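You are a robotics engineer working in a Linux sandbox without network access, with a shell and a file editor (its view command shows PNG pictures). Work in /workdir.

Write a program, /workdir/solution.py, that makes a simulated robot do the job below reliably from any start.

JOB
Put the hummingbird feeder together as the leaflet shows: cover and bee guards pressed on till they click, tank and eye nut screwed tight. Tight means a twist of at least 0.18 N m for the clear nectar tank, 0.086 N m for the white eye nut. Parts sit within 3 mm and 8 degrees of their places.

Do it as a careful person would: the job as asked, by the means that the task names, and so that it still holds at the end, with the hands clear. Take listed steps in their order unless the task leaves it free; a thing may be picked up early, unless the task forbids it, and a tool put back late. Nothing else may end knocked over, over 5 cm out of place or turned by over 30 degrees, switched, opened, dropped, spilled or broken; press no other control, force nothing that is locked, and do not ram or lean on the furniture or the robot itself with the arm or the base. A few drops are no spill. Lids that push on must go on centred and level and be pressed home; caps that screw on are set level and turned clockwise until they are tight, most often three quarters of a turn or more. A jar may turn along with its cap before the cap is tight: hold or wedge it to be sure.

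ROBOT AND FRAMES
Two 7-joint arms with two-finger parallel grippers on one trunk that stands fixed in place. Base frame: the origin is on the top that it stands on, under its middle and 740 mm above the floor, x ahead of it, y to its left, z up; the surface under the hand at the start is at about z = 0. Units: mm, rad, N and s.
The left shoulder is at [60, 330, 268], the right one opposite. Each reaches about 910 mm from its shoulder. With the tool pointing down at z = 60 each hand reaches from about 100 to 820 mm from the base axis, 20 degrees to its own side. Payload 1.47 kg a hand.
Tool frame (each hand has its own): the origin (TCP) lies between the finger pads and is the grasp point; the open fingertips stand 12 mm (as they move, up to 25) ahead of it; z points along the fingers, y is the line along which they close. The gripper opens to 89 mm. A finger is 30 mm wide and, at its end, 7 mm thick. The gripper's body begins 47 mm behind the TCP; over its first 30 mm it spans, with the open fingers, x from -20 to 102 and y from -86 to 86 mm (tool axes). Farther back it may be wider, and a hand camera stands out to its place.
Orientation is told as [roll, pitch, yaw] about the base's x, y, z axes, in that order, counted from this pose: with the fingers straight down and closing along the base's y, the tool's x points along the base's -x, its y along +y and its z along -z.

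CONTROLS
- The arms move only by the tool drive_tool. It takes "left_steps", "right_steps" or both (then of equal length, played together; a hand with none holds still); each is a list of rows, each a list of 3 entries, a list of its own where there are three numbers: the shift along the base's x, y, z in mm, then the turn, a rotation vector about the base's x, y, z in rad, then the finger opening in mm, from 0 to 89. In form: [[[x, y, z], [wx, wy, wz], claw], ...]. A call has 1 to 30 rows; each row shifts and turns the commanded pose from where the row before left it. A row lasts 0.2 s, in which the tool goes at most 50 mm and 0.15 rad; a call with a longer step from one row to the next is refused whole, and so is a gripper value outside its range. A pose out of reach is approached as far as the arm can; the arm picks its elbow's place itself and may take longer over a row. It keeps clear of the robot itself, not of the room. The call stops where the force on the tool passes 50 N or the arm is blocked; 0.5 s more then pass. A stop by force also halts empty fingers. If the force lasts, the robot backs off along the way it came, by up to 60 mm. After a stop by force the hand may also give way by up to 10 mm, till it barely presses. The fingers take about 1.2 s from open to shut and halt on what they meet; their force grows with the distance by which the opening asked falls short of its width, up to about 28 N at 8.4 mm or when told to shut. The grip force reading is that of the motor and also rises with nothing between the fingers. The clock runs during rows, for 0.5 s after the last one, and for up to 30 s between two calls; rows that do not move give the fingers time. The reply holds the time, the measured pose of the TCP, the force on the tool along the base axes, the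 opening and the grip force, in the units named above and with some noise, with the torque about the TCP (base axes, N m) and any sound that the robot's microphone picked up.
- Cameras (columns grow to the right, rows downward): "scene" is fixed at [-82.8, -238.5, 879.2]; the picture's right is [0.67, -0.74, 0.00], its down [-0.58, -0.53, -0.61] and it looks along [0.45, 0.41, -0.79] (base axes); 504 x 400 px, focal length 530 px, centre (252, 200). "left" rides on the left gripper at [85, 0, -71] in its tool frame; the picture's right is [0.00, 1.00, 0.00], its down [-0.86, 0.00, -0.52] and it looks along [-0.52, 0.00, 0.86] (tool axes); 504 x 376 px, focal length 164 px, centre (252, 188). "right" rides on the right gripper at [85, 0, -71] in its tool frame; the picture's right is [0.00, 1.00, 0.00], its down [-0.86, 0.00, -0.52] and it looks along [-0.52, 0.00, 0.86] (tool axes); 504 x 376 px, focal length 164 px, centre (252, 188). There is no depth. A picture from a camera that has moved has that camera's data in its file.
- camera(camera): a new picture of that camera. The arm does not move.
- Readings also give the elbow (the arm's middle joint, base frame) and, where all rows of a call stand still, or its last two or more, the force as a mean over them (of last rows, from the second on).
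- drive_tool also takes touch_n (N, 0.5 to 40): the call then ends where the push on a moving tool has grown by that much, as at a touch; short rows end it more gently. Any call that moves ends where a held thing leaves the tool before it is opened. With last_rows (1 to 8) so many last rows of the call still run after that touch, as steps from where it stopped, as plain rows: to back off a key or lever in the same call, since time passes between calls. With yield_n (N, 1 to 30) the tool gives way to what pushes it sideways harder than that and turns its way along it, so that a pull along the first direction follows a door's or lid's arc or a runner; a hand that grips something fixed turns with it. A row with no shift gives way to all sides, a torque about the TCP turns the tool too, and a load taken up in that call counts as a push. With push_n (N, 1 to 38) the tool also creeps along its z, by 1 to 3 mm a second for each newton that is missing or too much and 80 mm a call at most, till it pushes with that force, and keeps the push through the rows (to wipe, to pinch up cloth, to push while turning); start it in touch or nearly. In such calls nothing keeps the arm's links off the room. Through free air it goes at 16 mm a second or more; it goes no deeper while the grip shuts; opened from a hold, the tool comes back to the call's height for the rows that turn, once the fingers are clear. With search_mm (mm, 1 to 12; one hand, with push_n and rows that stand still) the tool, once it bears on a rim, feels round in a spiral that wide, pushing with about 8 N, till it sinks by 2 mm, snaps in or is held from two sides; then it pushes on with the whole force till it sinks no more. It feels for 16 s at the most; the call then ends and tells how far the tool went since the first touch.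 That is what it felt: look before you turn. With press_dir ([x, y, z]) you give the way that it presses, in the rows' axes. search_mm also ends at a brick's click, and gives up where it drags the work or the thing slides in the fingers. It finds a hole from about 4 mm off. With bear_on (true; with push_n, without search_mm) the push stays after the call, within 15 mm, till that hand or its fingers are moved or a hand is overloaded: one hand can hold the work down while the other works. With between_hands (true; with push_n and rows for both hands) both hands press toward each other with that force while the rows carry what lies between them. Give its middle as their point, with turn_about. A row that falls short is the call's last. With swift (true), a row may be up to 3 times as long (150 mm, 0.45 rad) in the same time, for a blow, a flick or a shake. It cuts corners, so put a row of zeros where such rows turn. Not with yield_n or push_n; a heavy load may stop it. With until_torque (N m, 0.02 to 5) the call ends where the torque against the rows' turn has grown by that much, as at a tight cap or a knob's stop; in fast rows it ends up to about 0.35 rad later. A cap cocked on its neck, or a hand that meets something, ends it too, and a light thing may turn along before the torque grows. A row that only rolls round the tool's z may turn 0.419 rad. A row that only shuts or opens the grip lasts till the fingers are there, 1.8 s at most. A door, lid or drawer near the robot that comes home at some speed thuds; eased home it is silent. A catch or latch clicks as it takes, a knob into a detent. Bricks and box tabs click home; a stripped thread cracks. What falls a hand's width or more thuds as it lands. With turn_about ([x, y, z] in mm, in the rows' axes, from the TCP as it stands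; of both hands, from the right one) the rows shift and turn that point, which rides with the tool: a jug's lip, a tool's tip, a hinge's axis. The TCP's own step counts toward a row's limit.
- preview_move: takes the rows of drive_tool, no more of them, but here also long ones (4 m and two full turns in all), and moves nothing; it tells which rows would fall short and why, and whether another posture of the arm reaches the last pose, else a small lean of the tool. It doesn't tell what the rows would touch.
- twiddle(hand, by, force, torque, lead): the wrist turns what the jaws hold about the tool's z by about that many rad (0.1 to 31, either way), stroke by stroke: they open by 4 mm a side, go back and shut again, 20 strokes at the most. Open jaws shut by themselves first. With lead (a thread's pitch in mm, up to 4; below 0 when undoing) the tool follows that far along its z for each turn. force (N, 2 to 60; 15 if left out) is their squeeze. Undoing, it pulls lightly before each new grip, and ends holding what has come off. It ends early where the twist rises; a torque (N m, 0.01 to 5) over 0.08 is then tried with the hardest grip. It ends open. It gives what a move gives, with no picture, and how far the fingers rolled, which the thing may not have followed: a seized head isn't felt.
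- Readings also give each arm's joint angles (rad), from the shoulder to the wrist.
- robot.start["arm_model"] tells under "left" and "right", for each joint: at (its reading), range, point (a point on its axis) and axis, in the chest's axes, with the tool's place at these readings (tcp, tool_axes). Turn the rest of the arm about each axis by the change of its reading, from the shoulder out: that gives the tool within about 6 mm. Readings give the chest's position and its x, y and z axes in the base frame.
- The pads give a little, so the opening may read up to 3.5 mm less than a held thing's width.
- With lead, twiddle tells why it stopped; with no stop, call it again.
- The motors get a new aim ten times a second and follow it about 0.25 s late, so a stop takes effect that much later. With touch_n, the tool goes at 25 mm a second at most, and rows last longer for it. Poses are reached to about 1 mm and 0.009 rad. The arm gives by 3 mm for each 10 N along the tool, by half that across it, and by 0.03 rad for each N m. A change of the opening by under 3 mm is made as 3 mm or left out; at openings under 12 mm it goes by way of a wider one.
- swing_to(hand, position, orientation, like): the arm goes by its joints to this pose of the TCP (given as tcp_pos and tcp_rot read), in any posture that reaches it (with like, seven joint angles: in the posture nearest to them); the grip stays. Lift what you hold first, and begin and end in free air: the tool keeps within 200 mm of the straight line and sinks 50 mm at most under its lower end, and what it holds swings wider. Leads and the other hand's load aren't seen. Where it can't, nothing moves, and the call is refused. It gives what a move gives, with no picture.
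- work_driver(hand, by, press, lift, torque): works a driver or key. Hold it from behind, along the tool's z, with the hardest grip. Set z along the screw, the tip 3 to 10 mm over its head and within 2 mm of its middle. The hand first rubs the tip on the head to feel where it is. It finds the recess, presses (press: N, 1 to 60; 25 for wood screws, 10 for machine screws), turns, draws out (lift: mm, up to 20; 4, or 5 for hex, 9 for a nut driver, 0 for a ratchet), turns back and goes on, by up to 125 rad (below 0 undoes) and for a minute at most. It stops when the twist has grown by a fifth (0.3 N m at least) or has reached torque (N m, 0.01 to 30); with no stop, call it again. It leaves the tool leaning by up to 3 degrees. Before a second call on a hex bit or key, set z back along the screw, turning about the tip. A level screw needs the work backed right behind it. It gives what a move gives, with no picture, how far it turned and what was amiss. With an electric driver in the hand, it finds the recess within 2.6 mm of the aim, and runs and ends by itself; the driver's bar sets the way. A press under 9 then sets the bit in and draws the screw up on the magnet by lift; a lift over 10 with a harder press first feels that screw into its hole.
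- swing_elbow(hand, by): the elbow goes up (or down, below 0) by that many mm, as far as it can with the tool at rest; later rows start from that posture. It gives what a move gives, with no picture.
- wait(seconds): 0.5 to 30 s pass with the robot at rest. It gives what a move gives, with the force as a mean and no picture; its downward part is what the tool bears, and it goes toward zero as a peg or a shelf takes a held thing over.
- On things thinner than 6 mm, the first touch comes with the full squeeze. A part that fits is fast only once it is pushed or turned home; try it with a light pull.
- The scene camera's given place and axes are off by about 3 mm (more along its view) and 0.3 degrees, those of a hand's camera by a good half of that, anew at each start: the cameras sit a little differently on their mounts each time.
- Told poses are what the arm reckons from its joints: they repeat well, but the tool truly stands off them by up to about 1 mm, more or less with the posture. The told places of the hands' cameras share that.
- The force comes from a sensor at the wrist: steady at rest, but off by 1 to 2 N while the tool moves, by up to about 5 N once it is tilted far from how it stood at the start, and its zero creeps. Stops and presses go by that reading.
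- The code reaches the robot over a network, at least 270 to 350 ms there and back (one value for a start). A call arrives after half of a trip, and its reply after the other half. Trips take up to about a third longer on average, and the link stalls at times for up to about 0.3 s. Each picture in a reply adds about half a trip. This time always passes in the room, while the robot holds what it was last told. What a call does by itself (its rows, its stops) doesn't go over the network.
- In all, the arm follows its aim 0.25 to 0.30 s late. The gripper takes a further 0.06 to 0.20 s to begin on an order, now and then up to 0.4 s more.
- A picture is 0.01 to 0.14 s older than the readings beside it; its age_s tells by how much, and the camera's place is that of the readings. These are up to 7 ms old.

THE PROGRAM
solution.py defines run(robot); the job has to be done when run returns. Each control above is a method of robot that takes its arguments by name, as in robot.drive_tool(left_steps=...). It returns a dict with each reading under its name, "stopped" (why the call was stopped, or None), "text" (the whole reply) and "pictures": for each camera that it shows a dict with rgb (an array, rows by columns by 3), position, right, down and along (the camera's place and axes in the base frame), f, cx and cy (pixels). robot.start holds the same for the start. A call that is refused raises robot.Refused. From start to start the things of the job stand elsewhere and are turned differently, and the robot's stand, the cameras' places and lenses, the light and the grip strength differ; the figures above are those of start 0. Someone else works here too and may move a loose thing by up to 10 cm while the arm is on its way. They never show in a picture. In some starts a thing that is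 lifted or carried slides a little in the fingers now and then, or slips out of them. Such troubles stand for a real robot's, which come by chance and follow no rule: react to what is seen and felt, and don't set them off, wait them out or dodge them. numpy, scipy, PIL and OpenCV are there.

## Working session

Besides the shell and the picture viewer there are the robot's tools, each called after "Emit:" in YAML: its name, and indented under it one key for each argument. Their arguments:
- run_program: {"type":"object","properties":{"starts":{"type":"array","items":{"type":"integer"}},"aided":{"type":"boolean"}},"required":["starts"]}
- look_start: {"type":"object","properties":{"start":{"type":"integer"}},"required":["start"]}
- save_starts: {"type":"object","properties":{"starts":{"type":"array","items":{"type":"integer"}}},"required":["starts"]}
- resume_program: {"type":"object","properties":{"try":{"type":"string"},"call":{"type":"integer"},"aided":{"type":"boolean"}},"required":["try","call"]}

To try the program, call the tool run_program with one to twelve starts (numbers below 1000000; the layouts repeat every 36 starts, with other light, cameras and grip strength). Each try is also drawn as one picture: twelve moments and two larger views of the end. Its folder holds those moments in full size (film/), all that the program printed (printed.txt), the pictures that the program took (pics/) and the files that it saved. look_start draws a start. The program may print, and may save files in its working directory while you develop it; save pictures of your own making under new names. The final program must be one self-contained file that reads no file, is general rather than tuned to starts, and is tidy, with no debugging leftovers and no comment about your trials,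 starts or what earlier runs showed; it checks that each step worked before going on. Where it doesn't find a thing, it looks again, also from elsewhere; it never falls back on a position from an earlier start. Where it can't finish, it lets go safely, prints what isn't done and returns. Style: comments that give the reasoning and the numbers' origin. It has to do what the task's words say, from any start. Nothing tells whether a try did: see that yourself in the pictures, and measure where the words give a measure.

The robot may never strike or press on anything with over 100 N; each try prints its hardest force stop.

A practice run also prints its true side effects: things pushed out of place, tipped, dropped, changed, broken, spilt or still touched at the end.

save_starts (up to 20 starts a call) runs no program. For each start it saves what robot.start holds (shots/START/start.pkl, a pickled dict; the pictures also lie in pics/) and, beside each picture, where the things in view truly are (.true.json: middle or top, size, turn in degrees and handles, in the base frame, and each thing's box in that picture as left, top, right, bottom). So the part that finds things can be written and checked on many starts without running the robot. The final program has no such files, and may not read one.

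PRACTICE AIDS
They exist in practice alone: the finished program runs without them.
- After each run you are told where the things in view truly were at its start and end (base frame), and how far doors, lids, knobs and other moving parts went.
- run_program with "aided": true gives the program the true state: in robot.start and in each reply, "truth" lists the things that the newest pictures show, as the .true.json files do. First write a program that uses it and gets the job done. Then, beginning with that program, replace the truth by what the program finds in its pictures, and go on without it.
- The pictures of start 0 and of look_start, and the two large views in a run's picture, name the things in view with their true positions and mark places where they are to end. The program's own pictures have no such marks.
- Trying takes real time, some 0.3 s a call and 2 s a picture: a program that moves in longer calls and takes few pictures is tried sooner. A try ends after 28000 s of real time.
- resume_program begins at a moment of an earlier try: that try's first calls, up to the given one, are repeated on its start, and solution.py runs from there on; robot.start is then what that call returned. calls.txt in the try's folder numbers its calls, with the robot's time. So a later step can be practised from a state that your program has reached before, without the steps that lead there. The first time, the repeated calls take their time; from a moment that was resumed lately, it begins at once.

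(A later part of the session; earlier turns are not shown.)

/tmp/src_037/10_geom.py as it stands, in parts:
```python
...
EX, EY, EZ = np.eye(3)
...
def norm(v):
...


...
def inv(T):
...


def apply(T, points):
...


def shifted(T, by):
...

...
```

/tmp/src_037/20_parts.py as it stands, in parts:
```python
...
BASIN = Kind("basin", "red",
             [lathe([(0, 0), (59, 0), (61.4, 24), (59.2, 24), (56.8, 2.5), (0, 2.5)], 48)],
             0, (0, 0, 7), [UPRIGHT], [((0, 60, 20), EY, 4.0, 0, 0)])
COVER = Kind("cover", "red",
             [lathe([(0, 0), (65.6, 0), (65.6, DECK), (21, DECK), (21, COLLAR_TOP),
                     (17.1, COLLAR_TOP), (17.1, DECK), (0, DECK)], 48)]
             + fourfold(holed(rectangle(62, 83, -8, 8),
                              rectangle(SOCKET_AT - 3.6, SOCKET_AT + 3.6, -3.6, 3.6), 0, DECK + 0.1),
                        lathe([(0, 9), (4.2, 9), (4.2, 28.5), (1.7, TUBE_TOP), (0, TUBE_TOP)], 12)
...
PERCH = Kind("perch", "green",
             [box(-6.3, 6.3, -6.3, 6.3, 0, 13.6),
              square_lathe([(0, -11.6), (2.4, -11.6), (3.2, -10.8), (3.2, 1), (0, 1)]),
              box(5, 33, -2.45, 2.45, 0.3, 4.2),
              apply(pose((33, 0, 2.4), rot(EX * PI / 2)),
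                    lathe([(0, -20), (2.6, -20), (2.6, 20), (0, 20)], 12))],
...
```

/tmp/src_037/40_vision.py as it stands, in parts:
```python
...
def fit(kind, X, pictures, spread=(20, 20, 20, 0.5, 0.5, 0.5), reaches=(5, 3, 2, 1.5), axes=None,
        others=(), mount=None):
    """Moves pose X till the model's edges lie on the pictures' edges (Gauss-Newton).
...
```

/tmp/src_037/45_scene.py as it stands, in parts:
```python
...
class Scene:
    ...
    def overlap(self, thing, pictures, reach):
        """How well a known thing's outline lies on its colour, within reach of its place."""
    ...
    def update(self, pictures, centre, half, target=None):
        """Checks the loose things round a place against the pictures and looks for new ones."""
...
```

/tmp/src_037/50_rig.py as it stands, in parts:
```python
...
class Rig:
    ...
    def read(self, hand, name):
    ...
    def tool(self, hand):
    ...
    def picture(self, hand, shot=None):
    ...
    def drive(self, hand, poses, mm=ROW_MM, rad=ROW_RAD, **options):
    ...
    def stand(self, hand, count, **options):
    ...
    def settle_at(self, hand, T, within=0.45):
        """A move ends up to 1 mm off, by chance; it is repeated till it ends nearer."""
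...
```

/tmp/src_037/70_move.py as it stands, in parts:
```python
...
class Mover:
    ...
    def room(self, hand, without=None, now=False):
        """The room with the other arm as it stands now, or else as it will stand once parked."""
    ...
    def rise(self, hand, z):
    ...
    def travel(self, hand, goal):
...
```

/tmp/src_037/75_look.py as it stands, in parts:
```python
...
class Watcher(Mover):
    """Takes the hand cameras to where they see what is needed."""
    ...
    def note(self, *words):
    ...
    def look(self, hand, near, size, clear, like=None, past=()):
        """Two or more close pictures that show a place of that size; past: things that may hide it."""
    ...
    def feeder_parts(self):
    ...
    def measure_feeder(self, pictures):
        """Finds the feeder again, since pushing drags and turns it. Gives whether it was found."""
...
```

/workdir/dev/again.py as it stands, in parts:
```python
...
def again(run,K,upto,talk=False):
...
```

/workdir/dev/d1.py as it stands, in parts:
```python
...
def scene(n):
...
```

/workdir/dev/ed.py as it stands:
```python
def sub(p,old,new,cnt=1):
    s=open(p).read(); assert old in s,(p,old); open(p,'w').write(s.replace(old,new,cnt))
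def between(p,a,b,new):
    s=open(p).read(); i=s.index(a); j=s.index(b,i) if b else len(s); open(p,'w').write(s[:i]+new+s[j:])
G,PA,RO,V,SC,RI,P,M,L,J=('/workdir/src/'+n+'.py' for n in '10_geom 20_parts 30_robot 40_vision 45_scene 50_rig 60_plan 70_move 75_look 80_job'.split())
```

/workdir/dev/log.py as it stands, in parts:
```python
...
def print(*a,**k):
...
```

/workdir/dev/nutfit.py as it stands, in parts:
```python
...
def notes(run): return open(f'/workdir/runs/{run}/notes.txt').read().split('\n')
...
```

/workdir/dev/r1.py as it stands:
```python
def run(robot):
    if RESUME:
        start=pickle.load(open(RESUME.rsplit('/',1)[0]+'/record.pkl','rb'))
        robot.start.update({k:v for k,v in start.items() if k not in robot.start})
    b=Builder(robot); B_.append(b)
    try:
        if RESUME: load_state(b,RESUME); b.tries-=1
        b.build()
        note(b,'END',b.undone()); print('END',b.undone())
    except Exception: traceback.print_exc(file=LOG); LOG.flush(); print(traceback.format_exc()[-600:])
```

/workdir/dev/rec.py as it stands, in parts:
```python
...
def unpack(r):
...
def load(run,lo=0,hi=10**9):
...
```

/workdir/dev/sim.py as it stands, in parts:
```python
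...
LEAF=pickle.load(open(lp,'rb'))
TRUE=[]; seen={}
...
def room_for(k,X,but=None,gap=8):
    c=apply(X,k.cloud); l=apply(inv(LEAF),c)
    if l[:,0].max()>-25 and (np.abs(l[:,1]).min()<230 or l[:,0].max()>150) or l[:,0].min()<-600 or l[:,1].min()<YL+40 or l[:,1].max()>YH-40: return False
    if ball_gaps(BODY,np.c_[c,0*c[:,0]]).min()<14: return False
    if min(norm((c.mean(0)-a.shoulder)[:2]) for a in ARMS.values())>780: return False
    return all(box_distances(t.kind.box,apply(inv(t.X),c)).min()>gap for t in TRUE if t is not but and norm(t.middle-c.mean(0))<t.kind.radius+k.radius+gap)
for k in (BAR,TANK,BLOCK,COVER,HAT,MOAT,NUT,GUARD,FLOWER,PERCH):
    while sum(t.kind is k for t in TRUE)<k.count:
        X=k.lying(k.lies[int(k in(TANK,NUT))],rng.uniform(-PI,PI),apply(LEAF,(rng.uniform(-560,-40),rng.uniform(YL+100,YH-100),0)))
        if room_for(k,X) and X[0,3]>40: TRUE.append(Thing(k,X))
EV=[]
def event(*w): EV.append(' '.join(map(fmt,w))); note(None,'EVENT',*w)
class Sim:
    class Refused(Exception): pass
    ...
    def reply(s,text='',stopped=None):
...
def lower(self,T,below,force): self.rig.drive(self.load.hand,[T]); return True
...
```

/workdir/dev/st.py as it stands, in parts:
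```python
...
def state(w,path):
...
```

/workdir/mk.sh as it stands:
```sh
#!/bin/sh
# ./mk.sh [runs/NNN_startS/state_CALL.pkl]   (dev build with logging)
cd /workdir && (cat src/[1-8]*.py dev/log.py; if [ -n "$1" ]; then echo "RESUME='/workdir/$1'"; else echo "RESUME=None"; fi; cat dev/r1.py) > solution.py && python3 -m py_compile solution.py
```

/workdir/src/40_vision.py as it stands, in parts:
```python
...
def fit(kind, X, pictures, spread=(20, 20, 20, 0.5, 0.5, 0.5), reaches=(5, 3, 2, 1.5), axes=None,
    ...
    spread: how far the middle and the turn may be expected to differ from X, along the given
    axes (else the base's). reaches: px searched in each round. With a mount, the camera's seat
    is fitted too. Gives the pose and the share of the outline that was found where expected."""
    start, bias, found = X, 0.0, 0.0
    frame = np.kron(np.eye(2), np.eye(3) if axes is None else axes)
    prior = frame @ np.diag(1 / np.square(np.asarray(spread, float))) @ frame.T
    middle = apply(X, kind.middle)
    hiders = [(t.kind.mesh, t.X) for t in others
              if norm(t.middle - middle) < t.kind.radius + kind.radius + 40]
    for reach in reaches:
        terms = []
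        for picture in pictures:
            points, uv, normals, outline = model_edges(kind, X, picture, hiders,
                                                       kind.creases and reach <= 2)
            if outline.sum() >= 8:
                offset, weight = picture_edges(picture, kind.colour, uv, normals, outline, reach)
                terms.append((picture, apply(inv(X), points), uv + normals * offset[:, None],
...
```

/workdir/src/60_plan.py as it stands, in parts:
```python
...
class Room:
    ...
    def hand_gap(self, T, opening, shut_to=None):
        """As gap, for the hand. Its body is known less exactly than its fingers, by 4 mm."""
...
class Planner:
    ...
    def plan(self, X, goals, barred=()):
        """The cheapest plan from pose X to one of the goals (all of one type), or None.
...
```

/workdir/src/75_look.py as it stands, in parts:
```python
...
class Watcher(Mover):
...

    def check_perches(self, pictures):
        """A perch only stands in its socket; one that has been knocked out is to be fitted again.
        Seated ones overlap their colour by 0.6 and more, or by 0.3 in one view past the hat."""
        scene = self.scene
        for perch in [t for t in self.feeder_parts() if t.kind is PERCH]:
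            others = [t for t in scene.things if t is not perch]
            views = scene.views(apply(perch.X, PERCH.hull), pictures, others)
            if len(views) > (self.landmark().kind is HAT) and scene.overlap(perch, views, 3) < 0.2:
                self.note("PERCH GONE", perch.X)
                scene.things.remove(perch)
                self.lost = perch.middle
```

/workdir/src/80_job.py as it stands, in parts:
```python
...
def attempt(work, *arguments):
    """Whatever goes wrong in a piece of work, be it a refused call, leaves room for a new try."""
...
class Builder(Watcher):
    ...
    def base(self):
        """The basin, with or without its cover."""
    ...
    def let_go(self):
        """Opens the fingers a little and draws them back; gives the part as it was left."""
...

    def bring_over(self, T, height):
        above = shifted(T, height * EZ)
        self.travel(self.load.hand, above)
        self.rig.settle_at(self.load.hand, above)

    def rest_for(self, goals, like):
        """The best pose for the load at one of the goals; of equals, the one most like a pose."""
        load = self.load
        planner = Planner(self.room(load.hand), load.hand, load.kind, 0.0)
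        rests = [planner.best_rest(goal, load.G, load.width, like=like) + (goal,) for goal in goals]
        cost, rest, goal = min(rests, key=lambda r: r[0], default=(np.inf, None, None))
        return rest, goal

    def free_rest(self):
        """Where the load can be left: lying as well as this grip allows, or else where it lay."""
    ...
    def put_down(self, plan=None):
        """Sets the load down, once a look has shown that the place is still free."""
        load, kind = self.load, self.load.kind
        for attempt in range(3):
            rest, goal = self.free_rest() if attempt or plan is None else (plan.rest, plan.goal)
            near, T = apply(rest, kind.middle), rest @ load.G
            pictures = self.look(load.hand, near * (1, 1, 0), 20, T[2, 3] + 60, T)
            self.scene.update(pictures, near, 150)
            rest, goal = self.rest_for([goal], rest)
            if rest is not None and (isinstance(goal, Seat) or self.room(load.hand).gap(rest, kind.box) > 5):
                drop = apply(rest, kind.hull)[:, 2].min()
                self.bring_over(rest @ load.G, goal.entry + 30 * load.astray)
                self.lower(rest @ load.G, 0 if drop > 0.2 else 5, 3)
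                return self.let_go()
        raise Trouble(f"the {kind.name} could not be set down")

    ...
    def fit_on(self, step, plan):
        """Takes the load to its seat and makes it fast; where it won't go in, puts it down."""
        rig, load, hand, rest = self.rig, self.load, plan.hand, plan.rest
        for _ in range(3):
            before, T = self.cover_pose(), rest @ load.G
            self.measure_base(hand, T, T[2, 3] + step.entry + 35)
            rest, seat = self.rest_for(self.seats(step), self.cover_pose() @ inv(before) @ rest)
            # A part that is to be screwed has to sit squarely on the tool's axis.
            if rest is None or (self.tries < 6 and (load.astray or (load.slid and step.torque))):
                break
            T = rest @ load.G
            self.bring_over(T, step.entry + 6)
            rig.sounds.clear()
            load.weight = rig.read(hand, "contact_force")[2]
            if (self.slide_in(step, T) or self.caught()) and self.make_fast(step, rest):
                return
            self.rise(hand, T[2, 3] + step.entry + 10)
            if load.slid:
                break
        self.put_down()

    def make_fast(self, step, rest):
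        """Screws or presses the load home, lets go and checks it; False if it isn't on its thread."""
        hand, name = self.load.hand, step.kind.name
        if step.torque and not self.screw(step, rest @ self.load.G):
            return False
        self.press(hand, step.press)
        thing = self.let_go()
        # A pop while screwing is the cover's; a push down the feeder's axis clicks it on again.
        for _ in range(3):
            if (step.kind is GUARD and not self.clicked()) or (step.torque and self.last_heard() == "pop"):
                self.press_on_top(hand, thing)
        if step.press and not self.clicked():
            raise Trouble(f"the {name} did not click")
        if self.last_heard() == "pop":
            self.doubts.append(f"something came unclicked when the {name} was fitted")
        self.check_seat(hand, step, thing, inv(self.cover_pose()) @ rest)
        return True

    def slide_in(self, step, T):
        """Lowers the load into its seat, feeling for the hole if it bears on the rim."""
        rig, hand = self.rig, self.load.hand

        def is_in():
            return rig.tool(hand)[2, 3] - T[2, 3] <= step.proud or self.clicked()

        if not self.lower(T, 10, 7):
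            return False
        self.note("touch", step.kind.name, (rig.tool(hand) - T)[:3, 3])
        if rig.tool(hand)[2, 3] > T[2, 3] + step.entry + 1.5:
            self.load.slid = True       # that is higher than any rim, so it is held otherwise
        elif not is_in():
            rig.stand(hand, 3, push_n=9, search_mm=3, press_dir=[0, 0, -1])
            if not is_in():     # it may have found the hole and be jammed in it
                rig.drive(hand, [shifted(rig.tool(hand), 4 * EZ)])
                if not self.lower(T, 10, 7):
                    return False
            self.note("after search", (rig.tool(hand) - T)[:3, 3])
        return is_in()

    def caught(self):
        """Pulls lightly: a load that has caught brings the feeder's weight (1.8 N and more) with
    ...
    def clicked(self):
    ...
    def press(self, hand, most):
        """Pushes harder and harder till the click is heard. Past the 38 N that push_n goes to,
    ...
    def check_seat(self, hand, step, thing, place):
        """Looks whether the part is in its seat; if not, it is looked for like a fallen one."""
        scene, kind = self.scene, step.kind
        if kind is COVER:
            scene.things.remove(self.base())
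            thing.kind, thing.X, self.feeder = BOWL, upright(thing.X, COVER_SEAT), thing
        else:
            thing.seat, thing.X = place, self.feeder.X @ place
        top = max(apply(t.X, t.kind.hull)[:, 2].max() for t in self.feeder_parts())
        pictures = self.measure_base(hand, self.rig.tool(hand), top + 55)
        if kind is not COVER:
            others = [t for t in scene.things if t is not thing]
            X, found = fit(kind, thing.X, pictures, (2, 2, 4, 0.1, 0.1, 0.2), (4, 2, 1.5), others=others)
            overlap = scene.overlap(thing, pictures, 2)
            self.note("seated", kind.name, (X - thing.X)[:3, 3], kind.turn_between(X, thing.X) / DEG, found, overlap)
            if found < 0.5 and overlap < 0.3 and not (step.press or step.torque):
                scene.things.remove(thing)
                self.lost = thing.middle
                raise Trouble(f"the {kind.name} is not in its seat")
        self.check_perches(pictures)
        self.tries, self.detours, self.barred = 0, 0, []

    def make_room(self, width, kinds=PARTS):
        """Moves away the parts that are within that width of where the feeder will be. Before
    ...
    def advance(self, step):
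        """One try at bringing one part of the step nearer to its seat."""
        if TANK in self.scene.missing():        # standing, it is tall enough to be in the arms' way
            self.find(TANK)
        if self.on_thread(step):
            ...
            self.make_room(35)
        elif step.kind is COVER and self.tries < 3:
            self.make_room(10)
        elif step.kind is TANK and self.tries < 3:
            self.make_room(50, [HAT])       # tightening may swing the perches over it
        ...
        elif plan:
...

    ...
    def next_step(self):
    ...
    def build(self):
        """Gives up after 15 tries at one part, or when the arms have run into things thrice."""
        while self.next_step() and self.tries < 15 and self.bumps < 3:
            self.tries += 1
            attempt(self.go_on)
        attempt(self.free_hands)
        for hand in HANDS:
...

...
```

```bash
cd /workdir; cat > dev/perchstat.py <<'EOF'
exec(open('/workdir/dev/st.py').read())
import re
run=sys.argv[1]; n=open(f'runs/{run}/notes.txt').read()
Ks=[(int(a),b) for a,b in re.findall(r'#(\d+) \d+s seated (\w+ ?[a-z]*) \[',n)]
have={int(re.findall(r'state_(\d+)',f)[0]) for f in glob.glob(f'runs/{run}/state_*.pkl')}
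cams=[int(l.split()[0]) for l in open(f'runs/{run}/log.txt') if ' cam ' in l[:12]]
f=open(f'/workdir/runs/{run}/record.pkl','rb'); w=Watcher(types.SimpleNamespace(start=unpack(pickle.load(f)))); rig=w.rig; k=0; P={}
want={K:[c for c in cams if K-3<=c<=K] for K,_ in Ks if K in have}
for K,name in Ks:
    if K not in want: continue
    state(w,f'runs/{run}/state_{K}.pkl'); pics=[]
    while k<K:
        c,r=pickle.load(f); k+=1
        if isinstance(r,str): continue
        rig.reply.update({a:v for a,v in r.items() if a!='pictures'})
        if k in want[K]:
            (h,s),=unpack(r)['pictures'].items(); p=rig.picture(h,s); p.table=w.scene.table; pics.append(p)
    out=[]
    for t in [t for t in w.feeder_parts() if t.kind is PERCH]:
        others=[o for o in w.scene.things if o is not t]
        views=w.scene.views(apply(t.X,PERCH.hull),pics,others)
        if not views: out.append('      -            '); continue
        X,found=fit(PERCH,t.X,views,(2,2,0.5,0.02,0.02,0.05),(3,2,1.5),others=others)
        out.append(f'{len(views)} o{w.scene.overlap(t,views,1.5):.2f}/{w.scene.overlap(t,views,3):.2f} f{found:.2f} d{norm((X-t.X)[:3,3]):.1f}')
    print(run[4:],K,name.strip()[-5:],' | '.join(out))
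EOF
nproc; for r in 037_start34 037_start2 037_start8 037_start4; do python3 dev/perchstat.py $r > /tmp/ps_$r.txt 2>&1 & done; wait; cat /tmp/ps_037_start34.txt /tmp/ps_037_start2.txt /tmp/ps_037_start8.txt /tmp/ps_037_start4.txt
```

```text
2
start34 126 perch 1 o0.78/0.78 f0.97 d0.5
start34 157 perch 2 o0.72/0.72 f0.94 d1.3 | 1 o0.74/0.74 f0.99 d0.4
start34 331 perch 2 o0.65/0.65 f0.81 d1.9 | 1 o0.53/0.53 f0.24 d1.2 | 2 o0.70/0.70 f0.85 d1.7
start34 363 perch 2 o0.73/0.73 f0.94 d1.5 | 2 o0.36/0.36 f0.38 d3.8 | 2 o0.71/0.71 f0.97 d1.6 | 1 o0.76/0.76 f0.98 d0.5
start34 391 lower 1 o0.73/0.73 f0.97 d0.8 | 2 o0.30/0.30 f0.22 d2.4 | 2 o0.64/0.64 f0.95 d1.4 | 2 o0.69/0.69 f0.95 d1.1
start34 425 lower 1 o0.78/0.78 f0.95 d0.6 | 2 o0.35/0.35 f0.28 d1.2 | 2 o0.62/0.62 f0.94 d1.8 | 2 o0.67/0.67 f0.94 d1.5
start34 484 lower 2 o0.71/0.71 f0.95 d1.1 | 2 o0.36/0.36 f0.37 d3.2 | 2 o0.65/0.65 f0.96 d1.9 | 1 o0.76/0.76 f0.99 d0.6
start34 516 lower 2 o0.72/0.72 f0.95 d1.5 | 2 o0.34/0.34 f0.29 d3.4 | 2 o0.64/0.64 f0.92 d1.6 | 1 o0.76/0.76 f0.96 d0.7
start34 553 guard 1 o0.72/0.72 f0.98 d1.0 | 2 o0.37/0.37 f0.27 d2.3 | 2 o0.64/0.64 f0.94 d1.3 | 2 o0.67/0.67 f0.94 d1.1
start34 584 guard 1 o0.72/0.72 f0.93 d0.9 | 2 o0.27/0.27 f0.17 d0.4 | 2 o0.61/0.61 f0.88 d1.7 | 2 o0.68/0.68 f0.93 d1.5
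start34 618 guard 2 o0.71/0.71 f0.96 d1.0 | 2 o0.29/0.29 f0.15 d2.6 | 1 o0.62/0.62 f0.98 d1.0 | 2 o0.70/0.70 f0.97 d0.9
start34 649 guard 2 o0.70/0.70 f0.94 d1.2 | 2 o0.27/0.27 f0.27 d2.3 | 2 o0.63/0.63 f0.94 d1.5 | 1 o0.73/0.73 f0.99 d0.4
start34 871 perch 2 o0.66/0.66 f0.91 d1.7 | 2 o0.56/0.56 f0.95 d1.4 | 1 o0.57/0.57 f0.85 d0.9 | 1 o0.66/0.66 f0.97 d0.7
start34 900 n hat 1 o0.76/0.76 f0.95 d0.4 | 1 o0.34/0.34 f0.69 d0.9 | 2 o0.42/0.42 f0.62 d1.1 | 2 o0.54/0.54 f0.72 d1.5
start34 928  moat 2 o0.71/0.71 f0.80 d1.3 | 1 o0.48/0.48 f0.66 d1.1 | 1 o0.61/0.61 f1.00 d0.3 |       -            
start2 161 perch 1 o0.71/0.71 f1.00 d0.6
start2 193 perch 2 o0.68/0.68 f0.96 d1.0 | 2 o0.73/0.73 f0.95 d1.1
start2 260 perch 2 o0.67/0.67 f0.94 d1.1 | 2 o0.71/0.71 f0.97 d0.9 | 2 o0.64/0.64 f0.99 d0.8
start2 289 perch 2 o0.68/0.68 f0.99 d0.7 | 2 o0.70/0.70 f0.97 d1.2 | 2 o0.66/0.66 f0.99 d0.8 | 1 o0.77/0.77 f0.97 d0.6
start2 318 lower 2 o0.68/0.68 f0.93 d1.0 | 2 o0.71/0.71 f0.96 d0.9 | 2 o0.62/0.62 f0.96 d0.8 | 1 o0.78/0.78 f0.96 d0.9
start2 349 lower 1 o0.70/0.70 f0.98 d0.7 | 2 o0.67/0.67 f0.98 d0.7 | 2 o0.68/0.68 f0.97 d0.7 | 1 o0.72/0.72 f0.91 d0.6
start2 375 lower 2 o0.66/0.66 f0.95 d0.6 | 2 o0.73/0.73 f0.97 d0.8 | 2 o0.66/0.66 f0.99 d0.8 | 1 o0.79/0.79 f0.98 d0.5
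start2 408 lower 1 o0.71/0.71 f0.98 d0.5 | 2 o0.68/0.68 f0.99 d0.8 | 2 o0.67/0.67 f0.96 d0.8 | 1 o0.69/0.69 f0.95 d0.5
start2 439 guard 2 o0.65/0.65 f0.97 d0.8 | 2 o0.70/0.70 f0.97 d0.6 | 2 o0.63/0.63 f0.99 d0.6 | 1 o0.77/0.77 f0.97 d0.3
start2 482 guard 1 o0.69/0.69 f1.00 d0.4 | 2 o0.66/0.66 f0.96 d0.8 | 2 o0.67/0.67 f0.96 d0.8 | 1 o0.67/0.67 f0.91 d0.7
start2 527 guard 2 o0.62/0.62 f0.95 d0.8 | 2 o0.68/0.68 f0.98 d0.7 | 2 o0.64/0.64 f0.99 d0.9 | 1 o0.74/0.74 f0.97 d0.4
start2 560 guard 1 o0.71/0.71 f0.99 d1.0 | 2 o0.64/0.64 f0.97 d0.9 | 2 o0.68/0.68 f0.96 d0.9 | 1 o0.64/0.64 f0.94 d0.9
start2 644 tank 1 o0.70/0.70 f0.97 d1.7 | 2 o0.67/0.67 f0.96 d1.1 | 2 o0.63/0.63 f0.98 d1.4 |       -            
start2 676 n hat 1 o0.60/0.60 f0.94 d1.3 | 1 o0.55/0.55 f0.62 d1.1 | 1 o0.51/0.51 f0.62 d0.9 |       -            
start2 710  moat 2 o0.62/0.62 f0.78 d0.9 | 1 o0.51/0.51 f0.62 d1.0 | 1 o0.49/0.49 f0.61 d0.9 |       -            
start8 170 perch 1 o0.78/0.78 f0.99 d0.5
start8 201 perch 2 o0.70/0.70 f0.96 d0.9 | 1 o0.68/0.68 f0.98 d0.5
start8 233 perch 1 o0.77/0.77 f0.99 d0.8 | 2 o0.69/0.69 f0.99 d1.1 | 2 o0.67/0.67 f0.99 d1.2
start8 269 perch 2 o0.73/0.73 f0.96 d1.1 | 2 o0.58/0.58 f0.96 d1.1 | 2 o0.69/0.69 f0.96 d0.9 | 1 o0.71/0.71 f0.99 d0.6
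start8 299 lower 1 o0.79/0.79 f0.98 d0.8 | 2 o0.68/0.68 f0.97 d1.2 | 2 o0.69/0.69 f0.99 d1.1 | 2 o0.70/0.70 f0.97 d0.4
start8 325 lower 2 o0.71/0.71 f0.96 d1.1 | 2 o0.66/0.66 f0.97 d1.1 | 2 o0.69/0.69 f0.97 d1.1 | 1 o0.71/0.71 f0.98 d0.3
start8 355 lower 1 o0.77/0.77 f0.99 d0.6 | 2 o0.72/0.72 f0.94 d1.1 | 2 o0.65/0.65 f0.98 d1.0 | 2 o0.68/0.68 f0.98 d0.9
start8 383 lower 2 o0.72/0.72 f0.94 d1.6 | 1 o0.74/0.74 f0.93 d0.6 | 2 o0.62/0.62 f0.99 d1.2 | 2 o0.70/0.70 f0.96 d0.8
start8 428 guard 2 o0.71/0.71 f0.96 d1.0 | 2 o0.62/0.62 f0.95 d1.1 | 2 o0.66/0.66 f0.98 d0.9 | 1 o0.72/0.72 f0.98 d0.5
start8 475 guard 1 o0.77/0.77 f0.97 d0.3 | 2 o0.72/0.72 f0.97 d1.0 | 2 o0.67/0.67 f0.97 d1.1 | 2 o0.65/0.65 f0.97 d1.0
start8 502 guard 1 o0.78/0.78 f0.99 d0.5 | 2 o0.69/0.69 f0.95 d1.0 | 2 o0.66/0.66 f0.98 d1.0 | 2 o0.65/0.65 f0.95 d1.0
start8 532 guard 2 o0.68/0.68 f0.95 d1.0 | 2 o0.59/0.59 f0.97 d1.1 | 2 o0.65/0.65 f0.97 d1.0 | 1 o0.70/0.70 f0.98 d0.3
start8 692 tank 2 o0.64/0.64 f0.90 d0.9 | 2 o0.71/0.71 f0.95 d0.9 | 2 o0.66/0.66 f0.98 d1.0 | 2 o0.62/0.62 f0.96 d1.6
start8 721 n hat 1 o0.72/0.72 f0.95 d0.6 | 1 o0.60/0.60 f0.64 d0.9 | 1 o0.47/0.47 f0.60 d0.4 | 2 o0.55/0.55 f0.72 d0.7
start8 776  moat 1 o0.72/0.72 f0.97 d1.0 | 1 o0.52/0.52 f0.55 d1.6 | 1 o0.38/0.38 f0.58 d1.0 | 2 o0.48/0.48 f0.76 d0.6
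start4 174 perch 2 o0.77/0.77 f0.94 d1.0
start4 201 perch 2 o0.77/0.77 f0.98 d1.4 | 1 o0.74/0.74 f0.99 d0.3
start4 233 perch 2 o0.80/0.80 f0.97 d0.9 | 1 o0.81/0.81 f0.99 d0.6 | 2 o0.70/0.70 f0.97 d1.0
start4 265 perch 2 o0.71/0.71 f0.98 d1.2 | 2 o0.78/0.78 f0.98 d1.1 | 2 o0.84/0.84 f0.98 d1.1 | 1 o0.77/0.77 f1.00 d0.4
start4 297 lower 2 o0.77/0.77 f0.96 d1.3 | 1 o0.85/0.85 f0.97 d0.6 | 2 o0.70/0.70 f0.97 d1.0 | 2 o0.78/0.78 f0.96 d0.9
start4 326 lower 2 o0.78/0.78 f0.98 d1.0 | 1 o0.82/0.82 f0.97 d1.0 | 2 o0.72/0.72 f0.96 d1.3 | 2 o0.70/0.70 f0.93 d1.2
start4 359 lower 2 o0.71/0.71 f0.97 d0.9 | 2 o0.71/0.71 f0.94 d1.4 | 2 o0.74/0.74 f0.97 d1.1 | 1 o0.75/0.75 f0.98 d0.6
start4 390 lower 2 o0.68/0.68 f0.98 d1.2 | 2 o0.75/0.75 f0.96 d1.1 | 2 o0.73/0.73 f0.96 d1.1 | 1 o0.85/0.85 f0.99 d0.7
start4 430 guard 2 o0.68/0.68 f0.95 d1.0 | 1 o0.82/0.82 f0.98 d0.6 | 2 o0.72/0.72 f0.97 d1.1 | 2 o0.75/0.75 f0.96 d1.1
start4 473 guard 2 o0.72/0.72 f0.95 d1.5 | 1 o0.81/0.81 f0.95 d0.3 | 2 o0.71/0.71 f0.98 d1.0 | 2 o0.75/0.75 f0.94 d1.2
start4 512 guard 2 o0.65/0.65 f0.98 d1.3 | 2 o0.69/0.69 f0.97 d1.0 | 2 o0.71/0.71 f0.95 d1.1 | 1 o0.75/0.75 f1.00 d0.8
start4 556 guard 2 o0.65/0.65 f0.99 d1.4 | 2 o0.68/0.68 f0.93 d1.2 | 2 o0.61/0.61 f0.95 d1.0 | 1 o0.79/0.79 f0.98 d0.6
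start4 658 tank 2 o0.60/0.60 f0.82 d1.3 | 2 o0.72/0.72 f0.96 d0.8 | 2 o0.72/0.72 f0.95 d1.1 | 2 o0.71/0.71 f0.95 d0.6
start4 691 n hat 2 o0.62/0.62 f0.62 d0.9 | 1 o0.65/0.65 f0.95 d2.1 | 1 o0.53/0.53 f0.70 d0.3 | 2 o0.61/0.61 f0.66 d0.9
start4 753  moat 2 o0.62/0.62 f0.62 d0.4 | 1 o0.72/0.72 f0.99 d1.5 | 1 o0.49/0.49 f0.55 d0.5 | 2 o0.67/0.67 f0.67 d1.1
```

```bash
cd /workdir; cat > /tmp/e.py <<'EOF'
exec(open('dev/ed.py').read())
sub(V,'''              if norm(t.middle - middle) < t.kind.radius + kind.radius + 40]''','''              if norm((t.middle - middle)[:2]) < t.kind.radius + kind.radius + 40]''')
between(L,'    def check_perches(self, pictures):',None,'''    def is_displaced(self, perch, pictures):
        """A seated perch shows over 0.8 of its outline where it belongs, another under 0.4."""
        others = [t for t in self.scene.things if t is not perch]
        views = self.scene.views(apply(perch.X, PERCH.hull), pictures, others)
        spread = (2, 2, 0.5, 0.02, 0.02, 0.05)
        return bool(views) and fit(PERCH, perch.X, views, spread, (3, 2, 1.5), others=others)[1] < 0.55

    def check_perches(self, hand, pictures):
        """A perch only stands in its socket. One that a closer look, too, shows to have been
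        knocked out is to be fitted again."""
        for perch in [t for t in self.feeder_parts() if t.kind is PERCH]:
            if self.is_displaced(perch, pictures):
                self.note("PERCH DOUBT", perch.X)
                closer = self.look(hand, perch.middle, PERCH.radius, 90, past=[perch])
                self.measure_feeder(closer)
                if self.is_displaced(perch, closer):
                    self.note("PERCH GONE", perch.X)
                    self.scene.things.remove(perch)
                    self.lost = perch.middle
''')
sub(J,'''        self.check_perches(pictures)
        self.tries, self.detours, self.barred = 0, 0, []
''','''        self.tries, self.detours, self.barred = 0, 0, []
        self.check_perches(hand, pictures)
''')
between(J,'    def bring_over(self, T, height):','    def rest_for(','''    def bring_over(self, T, height):
        """Takes the load to that height over pose T. It may hang lower than is known, so the
        last 25 mm are felt; False if it bears on something there."""
        rig, hand, above = self.rig, self.load.hand, shifted(T, height * EZ)
        self.travel(hand, shifted(above, 25 * EZ))
        if rig.drive(hand, [above], mm=2, touch_n=4):
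            self.note("EARLY TOUCH", (rig.tool(hand) - T)[:3, 3])
            self.load.slid = True
            return False
        rig.settle_at(hand, above)
        return True

''')
sub(J,'''        for attempt in range(3):
            rest, goal = self.free_rest() if attempt or plan is None else (plan.rest, plan.goal)''','''        for again in range(3):
            rest, goal = self.free_rest() if again or plan is None else (plan.rest, plan.goal)''')
sub(J,'''                self.bring_over(rest @ load.G, goal.entry + 30 * load.astray)
                self.lower(rest @ load.G, 0 if drop > 0.2 else 5, 3)
''','''                if self.bring_over(rest @ load.G, goal.entry + 15 * load.astray):
                    self.lower(rest @ load.G, 0 if drop > 0.2 else 5, 3)
''')
sub(J,'''            self.bring_over(T, step.entry + 6)
            rig.sounds.clear()
            load.weight = rig.read(hand, "contact_force")[2]
            if (self.slide_in(step, T) or self.caught()) and self.make_fast(step, rest):
                return
            self.rise(hand, T[2, 3] + step.entry + 10)
''','''            if self.bring_over(T, step.entry + 6):
                rig.sounds.clear()
                load.weight = rig.read(hand, "contact_force")[2]
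                if (self.slide_in(step, T) or self.caught()) and self.make_fast(step, rest):
                    return
            self.rise(hand, max(T[2, 3] + step.entry, rig.tool(hand)[2, 3]) + 10)
''')
sub(J,'''        elif not is_in():
            rig.stand(hand, 3, push_n=9, search_mm=3, press_dir=[0, 0, -1])
            if not is_in():     # it may have found the hole and be jammed in it
                rig.drive(hand, [shifted(rig.tool(hand), 4 * EZ)])
                if not self.lower(T, 10, 7):
                    return False
            self.note("after search", (rig.tool(hand) - T)[:3, 3])
        return is_in()
''','''            return False
        # On a chamfer a steady push is enough, and unlike the search it doesn't drag the feeder.
        for search in ({}, {"search_mm": 3}):
            if not is_in():
                rig.stand(hand, 5, push_n=9, press_dir=[0, 0, -1], **search)
                self.note("after push", search, (rig.tool(hand) - T)[:3, 3])
        if not is_in():     # it may have found the hole and be jammed in it
            rig.drive(hand, [shifted(rig.tool(hand), 4 * EZ)])
            return self.lower(T, 10, 7) and is_in()
        return True
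''')
sub(J,'''        self.press(hand, step.press)
        thing = self.let_go()
''','''        self.press(hand, step.press)
        if step.kind is COVER and self.clicked():
            self.draw_from_leaflet()
        thing = self.let_go()
''')
sub(J,'''    def slide_in(self, step, T):''','''    def draw_from_leaflet(self):
        """The perches will reach out by 112 mm. So that they can't ride up the leaflet's slope
        when the feeder turns, the covered basin is slid out to 130 mm before its foot."""
        rig, load, leaflet = self.rig, self.load, self.scene.leaflet
        at = rig.tool(load.hand)
        short = 0 if leaflet is None else 130 + (inv(leaflet) @ at @ inv(load.G))[0, 3]
        if short > 5:
            T = shifted(at, -short * leaflet[:3, 0])
            if self.room(load.hand, self.base()).hand_gap(T, load.width) > 3:
                self.note("DRAW", short)
                rig.drive(load.hand, [T], mm=3, touch_n=8)

    def slide_in(self, step, T):''')
sub(J,'''        elif step.kind is COVER and self.tries < 3:
            self.make_room(10)
''','''        elif step.kind in (COVER, PERCH) and self.tries < 3:
            self.make_room(10 if step.kind is COVER else 5)
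''')
sub(J,'''        """Gives up after 15 tries at one part, or when the arms have run into things thrice."""
        while self.next_step() and self.tries < 15 and self.bumps < 3:
            self.tries += 1
            attempt(self.go_on)
''','''        """Gives up after 15 tries at one part, 100 in all (17 would do without a mishap or a
        detour), or when the arms have run into things thrice."""
        for _ in range(100):
            if self.next_step() and self.tries < 15 and self.bumps < 3:
                self.tries += 1
                attempt(self.go_on)
''')
EOF
python3 /tmp/e.py; ./mk.sh; cat dev/all.sh; sed -n 1,200p dev/sim.py 2>/dev/null | head -150; ls dev
```

```text
#!/bin/sh
# dev/all.sh SEED layouts...   -> /tmp/sim/all_SEED.txt
cd /workdir; s=$1; shift; : > /tmp/sim/all_$s.txt
echo "$@" | tr ' ' '\n' | xargs -P ${PAR:-2} -I{} sh -c "timeout 1500 python3 dev/sim.py {} $s 2>&1 | grep -v ^Trouble | tail -4 | cut -c1-420 >> /tmp/sim/all_$s.txt"
# kinematic dry run with perfect sight: python3 dev/sim.py LAYOUT [seed] ; env DIST=n moves n things, DROP=p
import os,sys,pickle,glob,json,types,time
os.environ['OMP_NUM_THREADS']=os.environ['OPENBLAS_NUM_THREADS']='1'
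N=int(sys.argv[1]); SEED=int(sys.argv[2]) if len(sys.argv)>2 else 0
D=f'/tmp/sim/{N}_{SEED}'; os.makedirs(D,exist_ok=True); os.chdir(D)
for f in sorted(glob.glob('/workdir/src/*.py'))+['/workdir/dev/log.py']: exec(compile(open(f).read(),f,'exec'))
cv2.setNumThreads(1); rng=np.random.default_rng(SEED*100+N)
START=pickle.load(open(f'/workdir/shots/{N}/start.pkl','rb'))
pack=lambda r:None
ARMS={h:Arm(START,h) for h in HANDS}
lp=f'/workdir/v/leaflet{N}.pkl'
if not os.path.exists(lp):
    w=Watcher(types.SimpleNamespace(start=START)); w.find_leaflet(); pickle.dump(w.scene.leaflet,open(lp,'wb'))
LEAF=pickle.load(open(lp,'rb'))
TRUE=[]; seen={}
for f in glob.glob(f'/workdir/shots/{N}/pics/*.true.json'):
    for t in json.load(open(f))['things']: seen[t['name'],tuple(t['centre'])]=t
for t in seen.values():
    k=next(k for k in KINDS if k.name.split()[-1]==t['name'].split()[-1])
    lie=0 if t['tilt']<30 else {TANK:1,NUT:1}.get(k,2 if k is PERCH else 1)
    TRUE.append(Thing(k,k.lying(k.lies[lie],t['yaw']*DEG,t['centre'])))
pts=np.array([apply(inv(LEAF),t.middle) for t in TRUE]); YL,YH=pts[:,1].min()-120,pts[:,1].max()+120
m=(YL+YH)/2; YL,YH=min(YL,m-700),max(YH,m+700)
OUT=apply(LEAF,[(-635,YL,0),(215,YL,0),(215,YH,0),(-635,YH,0)])
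BODY=np.concatenate([MAST[:3]]+[placed(pose(a.shoulder*(1,1,0)),LINKS[0]) for a in ARMS.values()])
def room_for(k,X,but=None,gap=8):
    c=apply(X,k.cloud); l=apply(inv(LEAF),c)
    if l[:,0].max()>-25 and (np.abs(l[:,1]).min()<230 or l[:,0].max()>150) or l[:,0].min()<-600 or l[:,1].min()<YL+40 or l[:,1].max()>YH-40: return False
    if ball_gaps(BODY,np.c_[c,0*c[:,0]]).min()<14: return False
    if min(norm((c.mean(0)-a.shoulder)[:2]) for a in ARMS.values())>780: return False
    return all(box_distances(t.kind.box,apply(inv(t.X),c)).min()>gap for t in TRUE if t is not but and norm(t.middle-c.mean(0))<t.kind.radius+k.radius+gap)
for k in (BAR,TANK,BLOCK,COVER,HAT,MOAT,NUT,GUARD,FLOWER,PERCH):
    while sum(t.kind is k for t in TRUE)<k.count:
        X=k.lying(k.lies[int(k in(TANK,NUT))],rng.uniform(-PI,PI),apply(LEAF,(rng.uniform(-560,-40),rng.uniform(YL+100,YH-100),0)))
        if room_for(k,X) and X[0,3]>40: TRUE.append(Thing(k,X))
EV=[]
def event(*w): EV.append(' '.join(map(fmt,w))); note(None,'EVENT',*w)
class Sim:
    class Refused(Exception): pass
    def __init__(s):
        s.start=START; s.q={h:np.array(START[h+'_joint angles']) for h in HANDS}; s.T={h:ARMS[h].frames(s.q[h])[-1] for h in HANDS}
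        s.op={h:89. for h in HANDS}; s.held=None; s.quiet=False; s.dist=0
    def reply(s,text='',stopped=None):
        r=dict(stopped=stopped,text=text,pictures={})
        for h in HANDS: r.update({h+'_tcp_pos':s.T[h][:3,3].round(1).tolist(),h+'_tcp_rot':Rotation.from_matrix(s.T[h][:3,:3]@DOWN).as_euler('xyz').round(4).tolist(),h+'_joint angles':s.q[h].round(3).tolist(),h+'_opening':s.op[h],h+'_contact_force':[0,0,0],h+'_ft_torque':[0,0,0]})
        return r
    def solve(s,h,T,q0):
        a=ARMS[h]; q=q0.copy(); free=np.ones(7)
        for it in range(25):
            F=a.frames(q); e=np.r_[T[:3,3]-F[5][:3,3],300*rotvec(T[:3,:3]@F[5][:3,:3].T)]
            if norm(e)<.3: break
            ax=np.array([EZ,F[1][:3,1],F[2][:3,2],F[3][:3,1],F[3][:3,2],F[4][:3,1],F[4][:3,2]])*a.signs[:,None]
            at=np.array([F[1][:3,3]]*3+[F[3][:3,3]]+[F[4][:3,3]]*2+[F[5][:3,3]])
            Jm=np.c_[np.cross(ax,F[5][:3,3]-at),300*ax].T*free*(1,1,.6,1,.6,1,1.5)
            q=q+np.clip(Jm.T@np.linalg.solve(Jm@Jm.T+30*np.eye(6),e)*(1,1,.6,1,.6,1,1.5),-.3,.3)
            c=np.clip(q,a.limits[:,0],a.limits[:,1]); free[c!=q]=0; q=c
        if norm(e)>2: return None,'joint'
        b=a.balls(q); fx=np.r_[MAST,ARMS[other(h)].balls(s.q[other(h)])]; g=min(ball_gaps(b,b)[CAN_MEET].min(),ball_gaps(b[(LINK_OF>=2)&(LINK_OF<6)],fx).min())
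        bd=np.r_[fx,b[LINK_OF<=2]]; bd=bd[(bd[:,2]>100)|(bd[:,0]<20)]; fb=finger_boxes(s.op[h])
        g=min(g,(box_distances(fb,apply(inv(T),bd[:,:3]))-bd[:,3]).min()-8)
        for a2 in ARMS.values():
            if norm((T[:3,3]-a2.shoulder)[:2])<200 and box_distances(fb,apply(inv(T),FOOT.cloud+a2.shoulder*(1,1,0))).min()<0: return None,'foot'
        if g<7*math.sin(T[:3,3].sum()/40+5*T[0,0]+SEED): return None,'self'
        return q,''
    def walk(s,h,rows,real):
        T,q=s.T[h],s.q[h]
        for n,(d,w,op) in enumerate(rows):
            if real and (norm(d)>50 or norm(w)>(.419 if abs(unit(w)@T[:3,2])>.99 else .15)): event('LONG ROW',norm(d),norm(w))
            m=max(1,math.ceil(max(norm(d)/(16 if real else 30),norm(w)/.14)))
            for _ in range(m*(norm(d)+norm(w)>0)):
                U=pose(T[:3,3]+np.array(d)/m,rot(np.array(w)/m)@T[:3,:3]); q2,why=s.solve(h,U,q)
                if q2 is None: return f'would fall short row {n+1} {why}'
                T,q=U,q2
                if real: s.T[h],s.q[h]=T,q; s.carry(h); s.hits(h)
            if real: s.grip(h,op)
        return 'every row is in reach'
    def carry(s,h):
        if s.held and s.held[0]==h: s.held[1].X=s.T[h]@s.held[2]
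    def hits(s,h):
        if s.quiet or (SEATING[0] and TARGET[0] and TARGET[0].kind is TANK and norm(s.T[h][:2,3]-TARGET[0].X[:2,3])<10): return
        t=s.held[1] if s.held and s.held[0]==h else None
        r=Room(ARMS[h],MAST,[u for u in TRUE if u is not t],None); g=r.gap(s.T[h],hand_boxes(s.op[h]))
        r2=Room(ARMS[h],MAST,[],LEAF); g2=r2.gap(s.T[h],hand_boxes(s.op[h]))+10
        if min(g,g2,lowest(s.T[h],hand_boxes(s.op[h])))<-.5 and not(EV and EV[-1].startswith(f'HIT {NC[0]+1} ')): event('HIT',NC[0]+1,h,g,g2)
    def grip(s,h,op):
        if s.held and s.held[0]==h:
            if op>s.op[h]+2: s.release(); s.op[h]=op
        elif op==0 and s.op[h]>0:
            s.op[h]=0.
            for t in TRUE:
                c=apply(inv(s.T[h])@t.X,t.kind.cloud); c=c[(abs(c[:,0])<15.5)&(abs(c[:,1])<45)&(c[:,2]<tip_z(WIDTH[0]))&(c[:,2]>-25)]
                if len(c) and t is TARGET[0]: s.op[h]=WIDTH[0]-1; s.held=(h,t,inv(s.T[h])@t.X)
        else: s.op[h]=op
    def release(s,fall=False):
        t=s.held[1]; s.held=None
        if fall or not SEATING[0]:
            k=t.kind; d=k.settle(-t.X[2,:3]); R=rot(align(t.X[:3,:3]@d,-EZ))@t.X[:3,:3]; m=t.middle
            for n in range(200):
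                p=m+(rng.normal(size=3)*(15+n) if fall else 0); X=pose(np.r_[p[:2]-(R@k.middle)[:2],(k.hull@d).max()],R)
                if fall and k.radius<35: X=k.lying(k.lies[rng.integers(len(k.lies))],rng.uniform(0,7),p)
                if not fall or room_for(k,X,t,1): break
            t.X=X
    def drive_tool(s,left_steps=None,right_steps=None,**o):
        h='left' if left_steps else 'right'; rows=left_steps or right_steps; assert len(rows)<=30
        txt=s.walk(h,rows,True)
        if 'short' in txt: event('SHORT',NC[0]+1,txt)
        if s.held and len(rows)>8 and not s.quiet and not SEATING[0] and rng.random()<float(os.environ.get('DROP',0)) and s.held[1].kind.radius<35: event('drop',s.held[1].kind.name); s.release(True); s.op[h]=0.
        return s.reply()
    def preview_move(s,left_steps=None,right_steps=None):
        rows=left_steps or right_steps
        if len(rows)>30 or sum(norm(r[0]) for r in rows)>4000 or sum(norm(r[1]) for r in rows)>4*PI: event('PREVIEW REFUSED'); raise s.Refused('long')
        return dict(stopped=None,pictures={},text=s.walk('left' if left_steps else 'right',rows,False))
    def swing_elbow(s,hand,by):
        q=ARMS[hand].posture(s.T[hand])
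        if q is not None and abs(q[4]-s.q[hand][4])<1.7: s.q[hand]=q
        return s.reply()
    def swing_to(s,hand,position,orientation,like): event('swing',NC[0]); s.q[hand]=np.array(like); s.T[hand]=pose(position,Rotation.from_euler('xyz',orientation).as_matrix()@DOWN); return s.reply()
    def wait(s,seconds): return s.reply()
    def camera(s,camera):
        if camera=='scene': return dict(stopped=None,text='taken',pictures=START['pictures'])
        T=s.T[camera]; R=T[:3,:3]
        return dict(stopped=None,text='taken',pictures={camera:dict(rgb=np.zeros((376,504,3),np.uint8),f=164,cx=252,cy=188,position=apply(T,CAMERA),right=R@(0,1,0),down=R@(-.856,0,-.517),along=R@(-.517,0,.856))})
S=Sim(); WIDTH=[0]; TARGET=[None]; SEATING=[False]
def twin(t): return min((u for u in TRUE if u.kind is t.kind or (t.kind is BOWL and u.kind is COVER)),key=lambda u:norm(u.middle-t.middle))
def update(self,pictures,centre,half,target=None):
    def visible(t): return norm((t.middle-centre)[:2])<half+t.kind.radius and self.views(t.middle+.5*t.kind.radius*PROBES,pictures,[u for u in self.things if norm(u.middle-t.middle)>1])
    for t in list(self.things):
        if t.seat is None and t.kind is not BOWL and (v:=visible(t)):
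            u=twin(t)
            if norm(u.middle-t.middle)>15 or (S.held and u is S.held[1]): self.things.remove(t)
            else: t.X,t.range=u.X.copy(),min(t.range,norm(v[0].eye-t.middle))
    for u in TRUE:
        if u.seat is None and not(S.held and u is S.held[1]) and not any(t.kind is u.kind and norm(t.middle-u.middle)<15 for t in self.things) and (v:=visible(u)):
            t=Thing(u.kind,u.X.copy()); t.rating,t.range=.9,norm(v[0].eye-u.middle); self.things.append(t)
Scene.update=update
Scene.chart_table=lambda self,p:setattr(self,'table',Table(LEAF,np.array([-635,YL]),np.array([215,YH])))
Watcher.find_leaflet=lambda self:setattr(self.scene,'leaflet',LEAF)
Watcher.follow_load=lambda self,p:None
Watcher.measure_feeder=lambda self,p:True
fit=lambda kind,X,*a,**k:(X,1.0)
match=lambda kind,g,*a:[(1.0,g[0])]
Scene.masks=lambda *a:[]
save_state=lambda b:None
_take=Builder.take
def take(self,thing,plan):
    TARGET[0]=u=twin(thing); WIDTH[0]=plan.width; SEATING[0]=False
    if S.dist<int(os.environ.get('DIST',0)) and rng.random()<.2:
        for _ in range(50):
            X=turned(shifted(u.X,level(rng.uniform(0,7))*rng.uniform(60,100)),EZ*rng.normal(),u.middle)
            X=shifted(turned(u.X,EZ*rng.normal(),u.middle),level(rng.uniform(0,7))*rng.uniform(60,100))
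again.py
all.sh
base0.py
c1.py
c2.py
crop.py
crops.py
d1.py
d2.py
d3.py
e1.py
e2.py
e3.py
e4.py
e5.py
ed.py
f1.py
foot.py
g1.py
g2.py
g3.py
g4.py
g5.py
g6.py
guards.pkl
guards_fit.pkl
l.sh
lf.py
lib.py
lies.py
log.py
m1.pkl
m1.py
m2.py
m3.py
measure.py
nutfit.py
p1.py
p2.py
perchstat.py
r1.py
rec.py
replay.py
s.py
s1.py
self1.py
self2.py
self3.py
self4.py
shapes.py
sim.py
st.py
t1.py
t2.py
t3.py
t4.py
t5.py
t6.py
t7.py
tab.py
txt.py
x0.py
x1.py
x2.py
x3.py
x4.py
x5.py
x_foot.py
x_self.py
```

```bash
cd /workdir; sed -n 150,220p dev/sim.py; sed -i 's/X,found=fit(PERCH,t.X,views/X,found=fit(PERCH,t.X,views/' dev/perchstat.py; for r in 037_start34 037_start8; do python3 dev/perchstat.py $r > /tmp/ps_$r.txt 2>&1 & done; wait; tail -qn3 /tmp/ps_037_start34.txt /tmp/ps_037_start8.txt
```

```text
            X=shifted(turned(u.X,EZ*rng.normal(),u.middle),level(rng.uniform(0,7))*rng.uniform(60,100))
            if room_for(u.kind,X,u): u.X=X; S.dist+=1; event('moved',u.kind.name,u.middle.round()); TARGET[0]=None; break
    return _take(self,thing,plan)
Builder.take=take
def lower(self,T,below,force): self.rig.drive(self.load.hand,[T]); return True
Builder.lower=lower
_slide=Builder.slide_in
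def slide(self,step,T):
    SEATING[0]=True; r=_slide(self,step,T); TARGET[0].seat=1
    if step.kind is COVER: next(t for t in TRUE if t.kind is BASIN).seat=1
    return r
Builder.slide_in=slide
Builder.clicked=lambda self:True; Builder.caught=lambda self:True
_tw=[0]
def twist(self,hand): _tw[0]+=1; return 0. if _tw[0]%7 else .5
Rig.twist=twist
def note2(self,*w):
    note(self,*w)
    if w[0]=='DRAG':
        u=min((t for t in TRUE if t.kind.name==w[1]),key=lambda t:norm(t.middle-w[3][:3,3])); u.X=shifted(u.X,w[4]); EV.append('drag '+w[1])
Watcher.note=note2
Scene.overlap=lambda *a:1.0
b=Builder(S); t0=time.time()
try:
    b.prepare() if os.environ.get('NB') else b.build()
except Exception: traceback.print_exc()
T_=[l.split('TROUBLE')[1].strip() for l in open('notes.txt') if 'TROUBLE' in l]
print(N,SEED,'DONE' if not b.next_step() else 'FAILED '+b.next_step().kind.name,f'{NC[0]} calls {time.time()-t0:.0f}s aside',len(b.aside),'|',EV[:8],T_[:8])
if os.environ.get('X'): exec(os.environ['X'])
start34 871 perch 2 o0.66/0.66 f0.91 d1.7 | 2 o0.56/0.56 f0.95 d1.4 | 1 o0.57/0.57 f0.85 d0.9 | 1 o0.66/0.66 f0.97 d0.7
start34 900 n hat 1 o0.76/0.76 f0.95 d0.4 | 1 o0.34/0.34 f0.97 d1.2 | 2 o0.42/0.42 f0.92 d0.9 | 2 o0.54/0.54 f0.95 d1.5
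start34 928  moat 2 o0.71/0.71 f0.97 d1.3 | 1 o0.48/0.48 f0.85 d1.0 | 1 o0.61/0.61 f1.00 d0.3 |       -            
start8 692 tank 2 o0.64/0.64 f0.90 d0.9 | 2 o0.71/0.71 f0.95 d0.9 | 2 o0.66/0.66 f0.98 d1.0 | 2 o0.62/0.62 f0.96 d1.6
start8 721 n hat 1 o0.72/0.72 f0.95 d0.6 | 1 o0.60/0.60 f1.00 d0.9 | 1 o0.47/0.47 f1.00 d0.4 | 2 o0.55/0.55 f0.98 d0.6
start8 776  moat 1 o0.72/0.72 f0.97 d1.0 | 1 o0.52/0.52 f0.91 d1.6 | 1 o0.38/0.38 f0.97 d1.2 | 2 o0.48/0.48 f0.98 d0.6
```

```bash
cd /workdir; python3 - <<'EOF'
exec(open('dev/ed.py').read())
sub('dev/sim.py','''    if w[0]=='DRAG':''','''    if w[0]=='DRAW':
        u=next(t for t in TRUE if t.kind is BASIN); u.X=shifted(u.X,-w[1]*LEAF[:3,0]); EV.append('draw')
    if w[0]=='PUSH':''')
EOF
DROP=0.08 DIST=1 dev/all.sh 21 2 12 8 34; cat /tmp/sim/all_21.txt
```

```text
2 21 DONE 810 calls 65s aside 2 | ['draw', 'drop perch', 'HIT 109 left -5.13 50.00', 'HIT 111 left -2.05 50.00', 'moved perch [140. 237.   8.]', 'drop perch', 'drop perch', 'HIT 669 left -0.75 24.81'] ['the grip on the perch failed', 'the perch has slipped out']
8 21 DONE 735 calls 55s aside 2 | ['moved perch [ -28. -101.    8.]', 'drop perch'] ['the grip on the perch failed', 'the perch has slipped out']
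34 21 FAILED flower 402 calls 313s aside 2 | ['moved perch [306.  50.   8.]', 'drop flower', 'HIT 234 right -1.58 50.00', 'drop flower'] ['the grip on the perch failed', 'the flower has slipped out', 'there is no way to take the flower', 'there is no way to take the flower', 'there is no way to take the flower', 'there is no way to take the flower', 'there is no way to take the flower', 'there is no way to take the f
12 21 FAILED bee guard 565 calls 488s aside 2 | ['draw', 'drop perch', 'drop flower', 'HIT 288 right -1.48 50.00', 'moved bee guard [ 497. -499.    8.]'] ['the grip on the bee guard failed', 'there is no way to take the bee guard', 'there is no way to take the bee guard', 'there is no way to take the bee guard', 'there is no way to take the bee guard', 'there is no way to take the bee guard', 'there is no way to take
```

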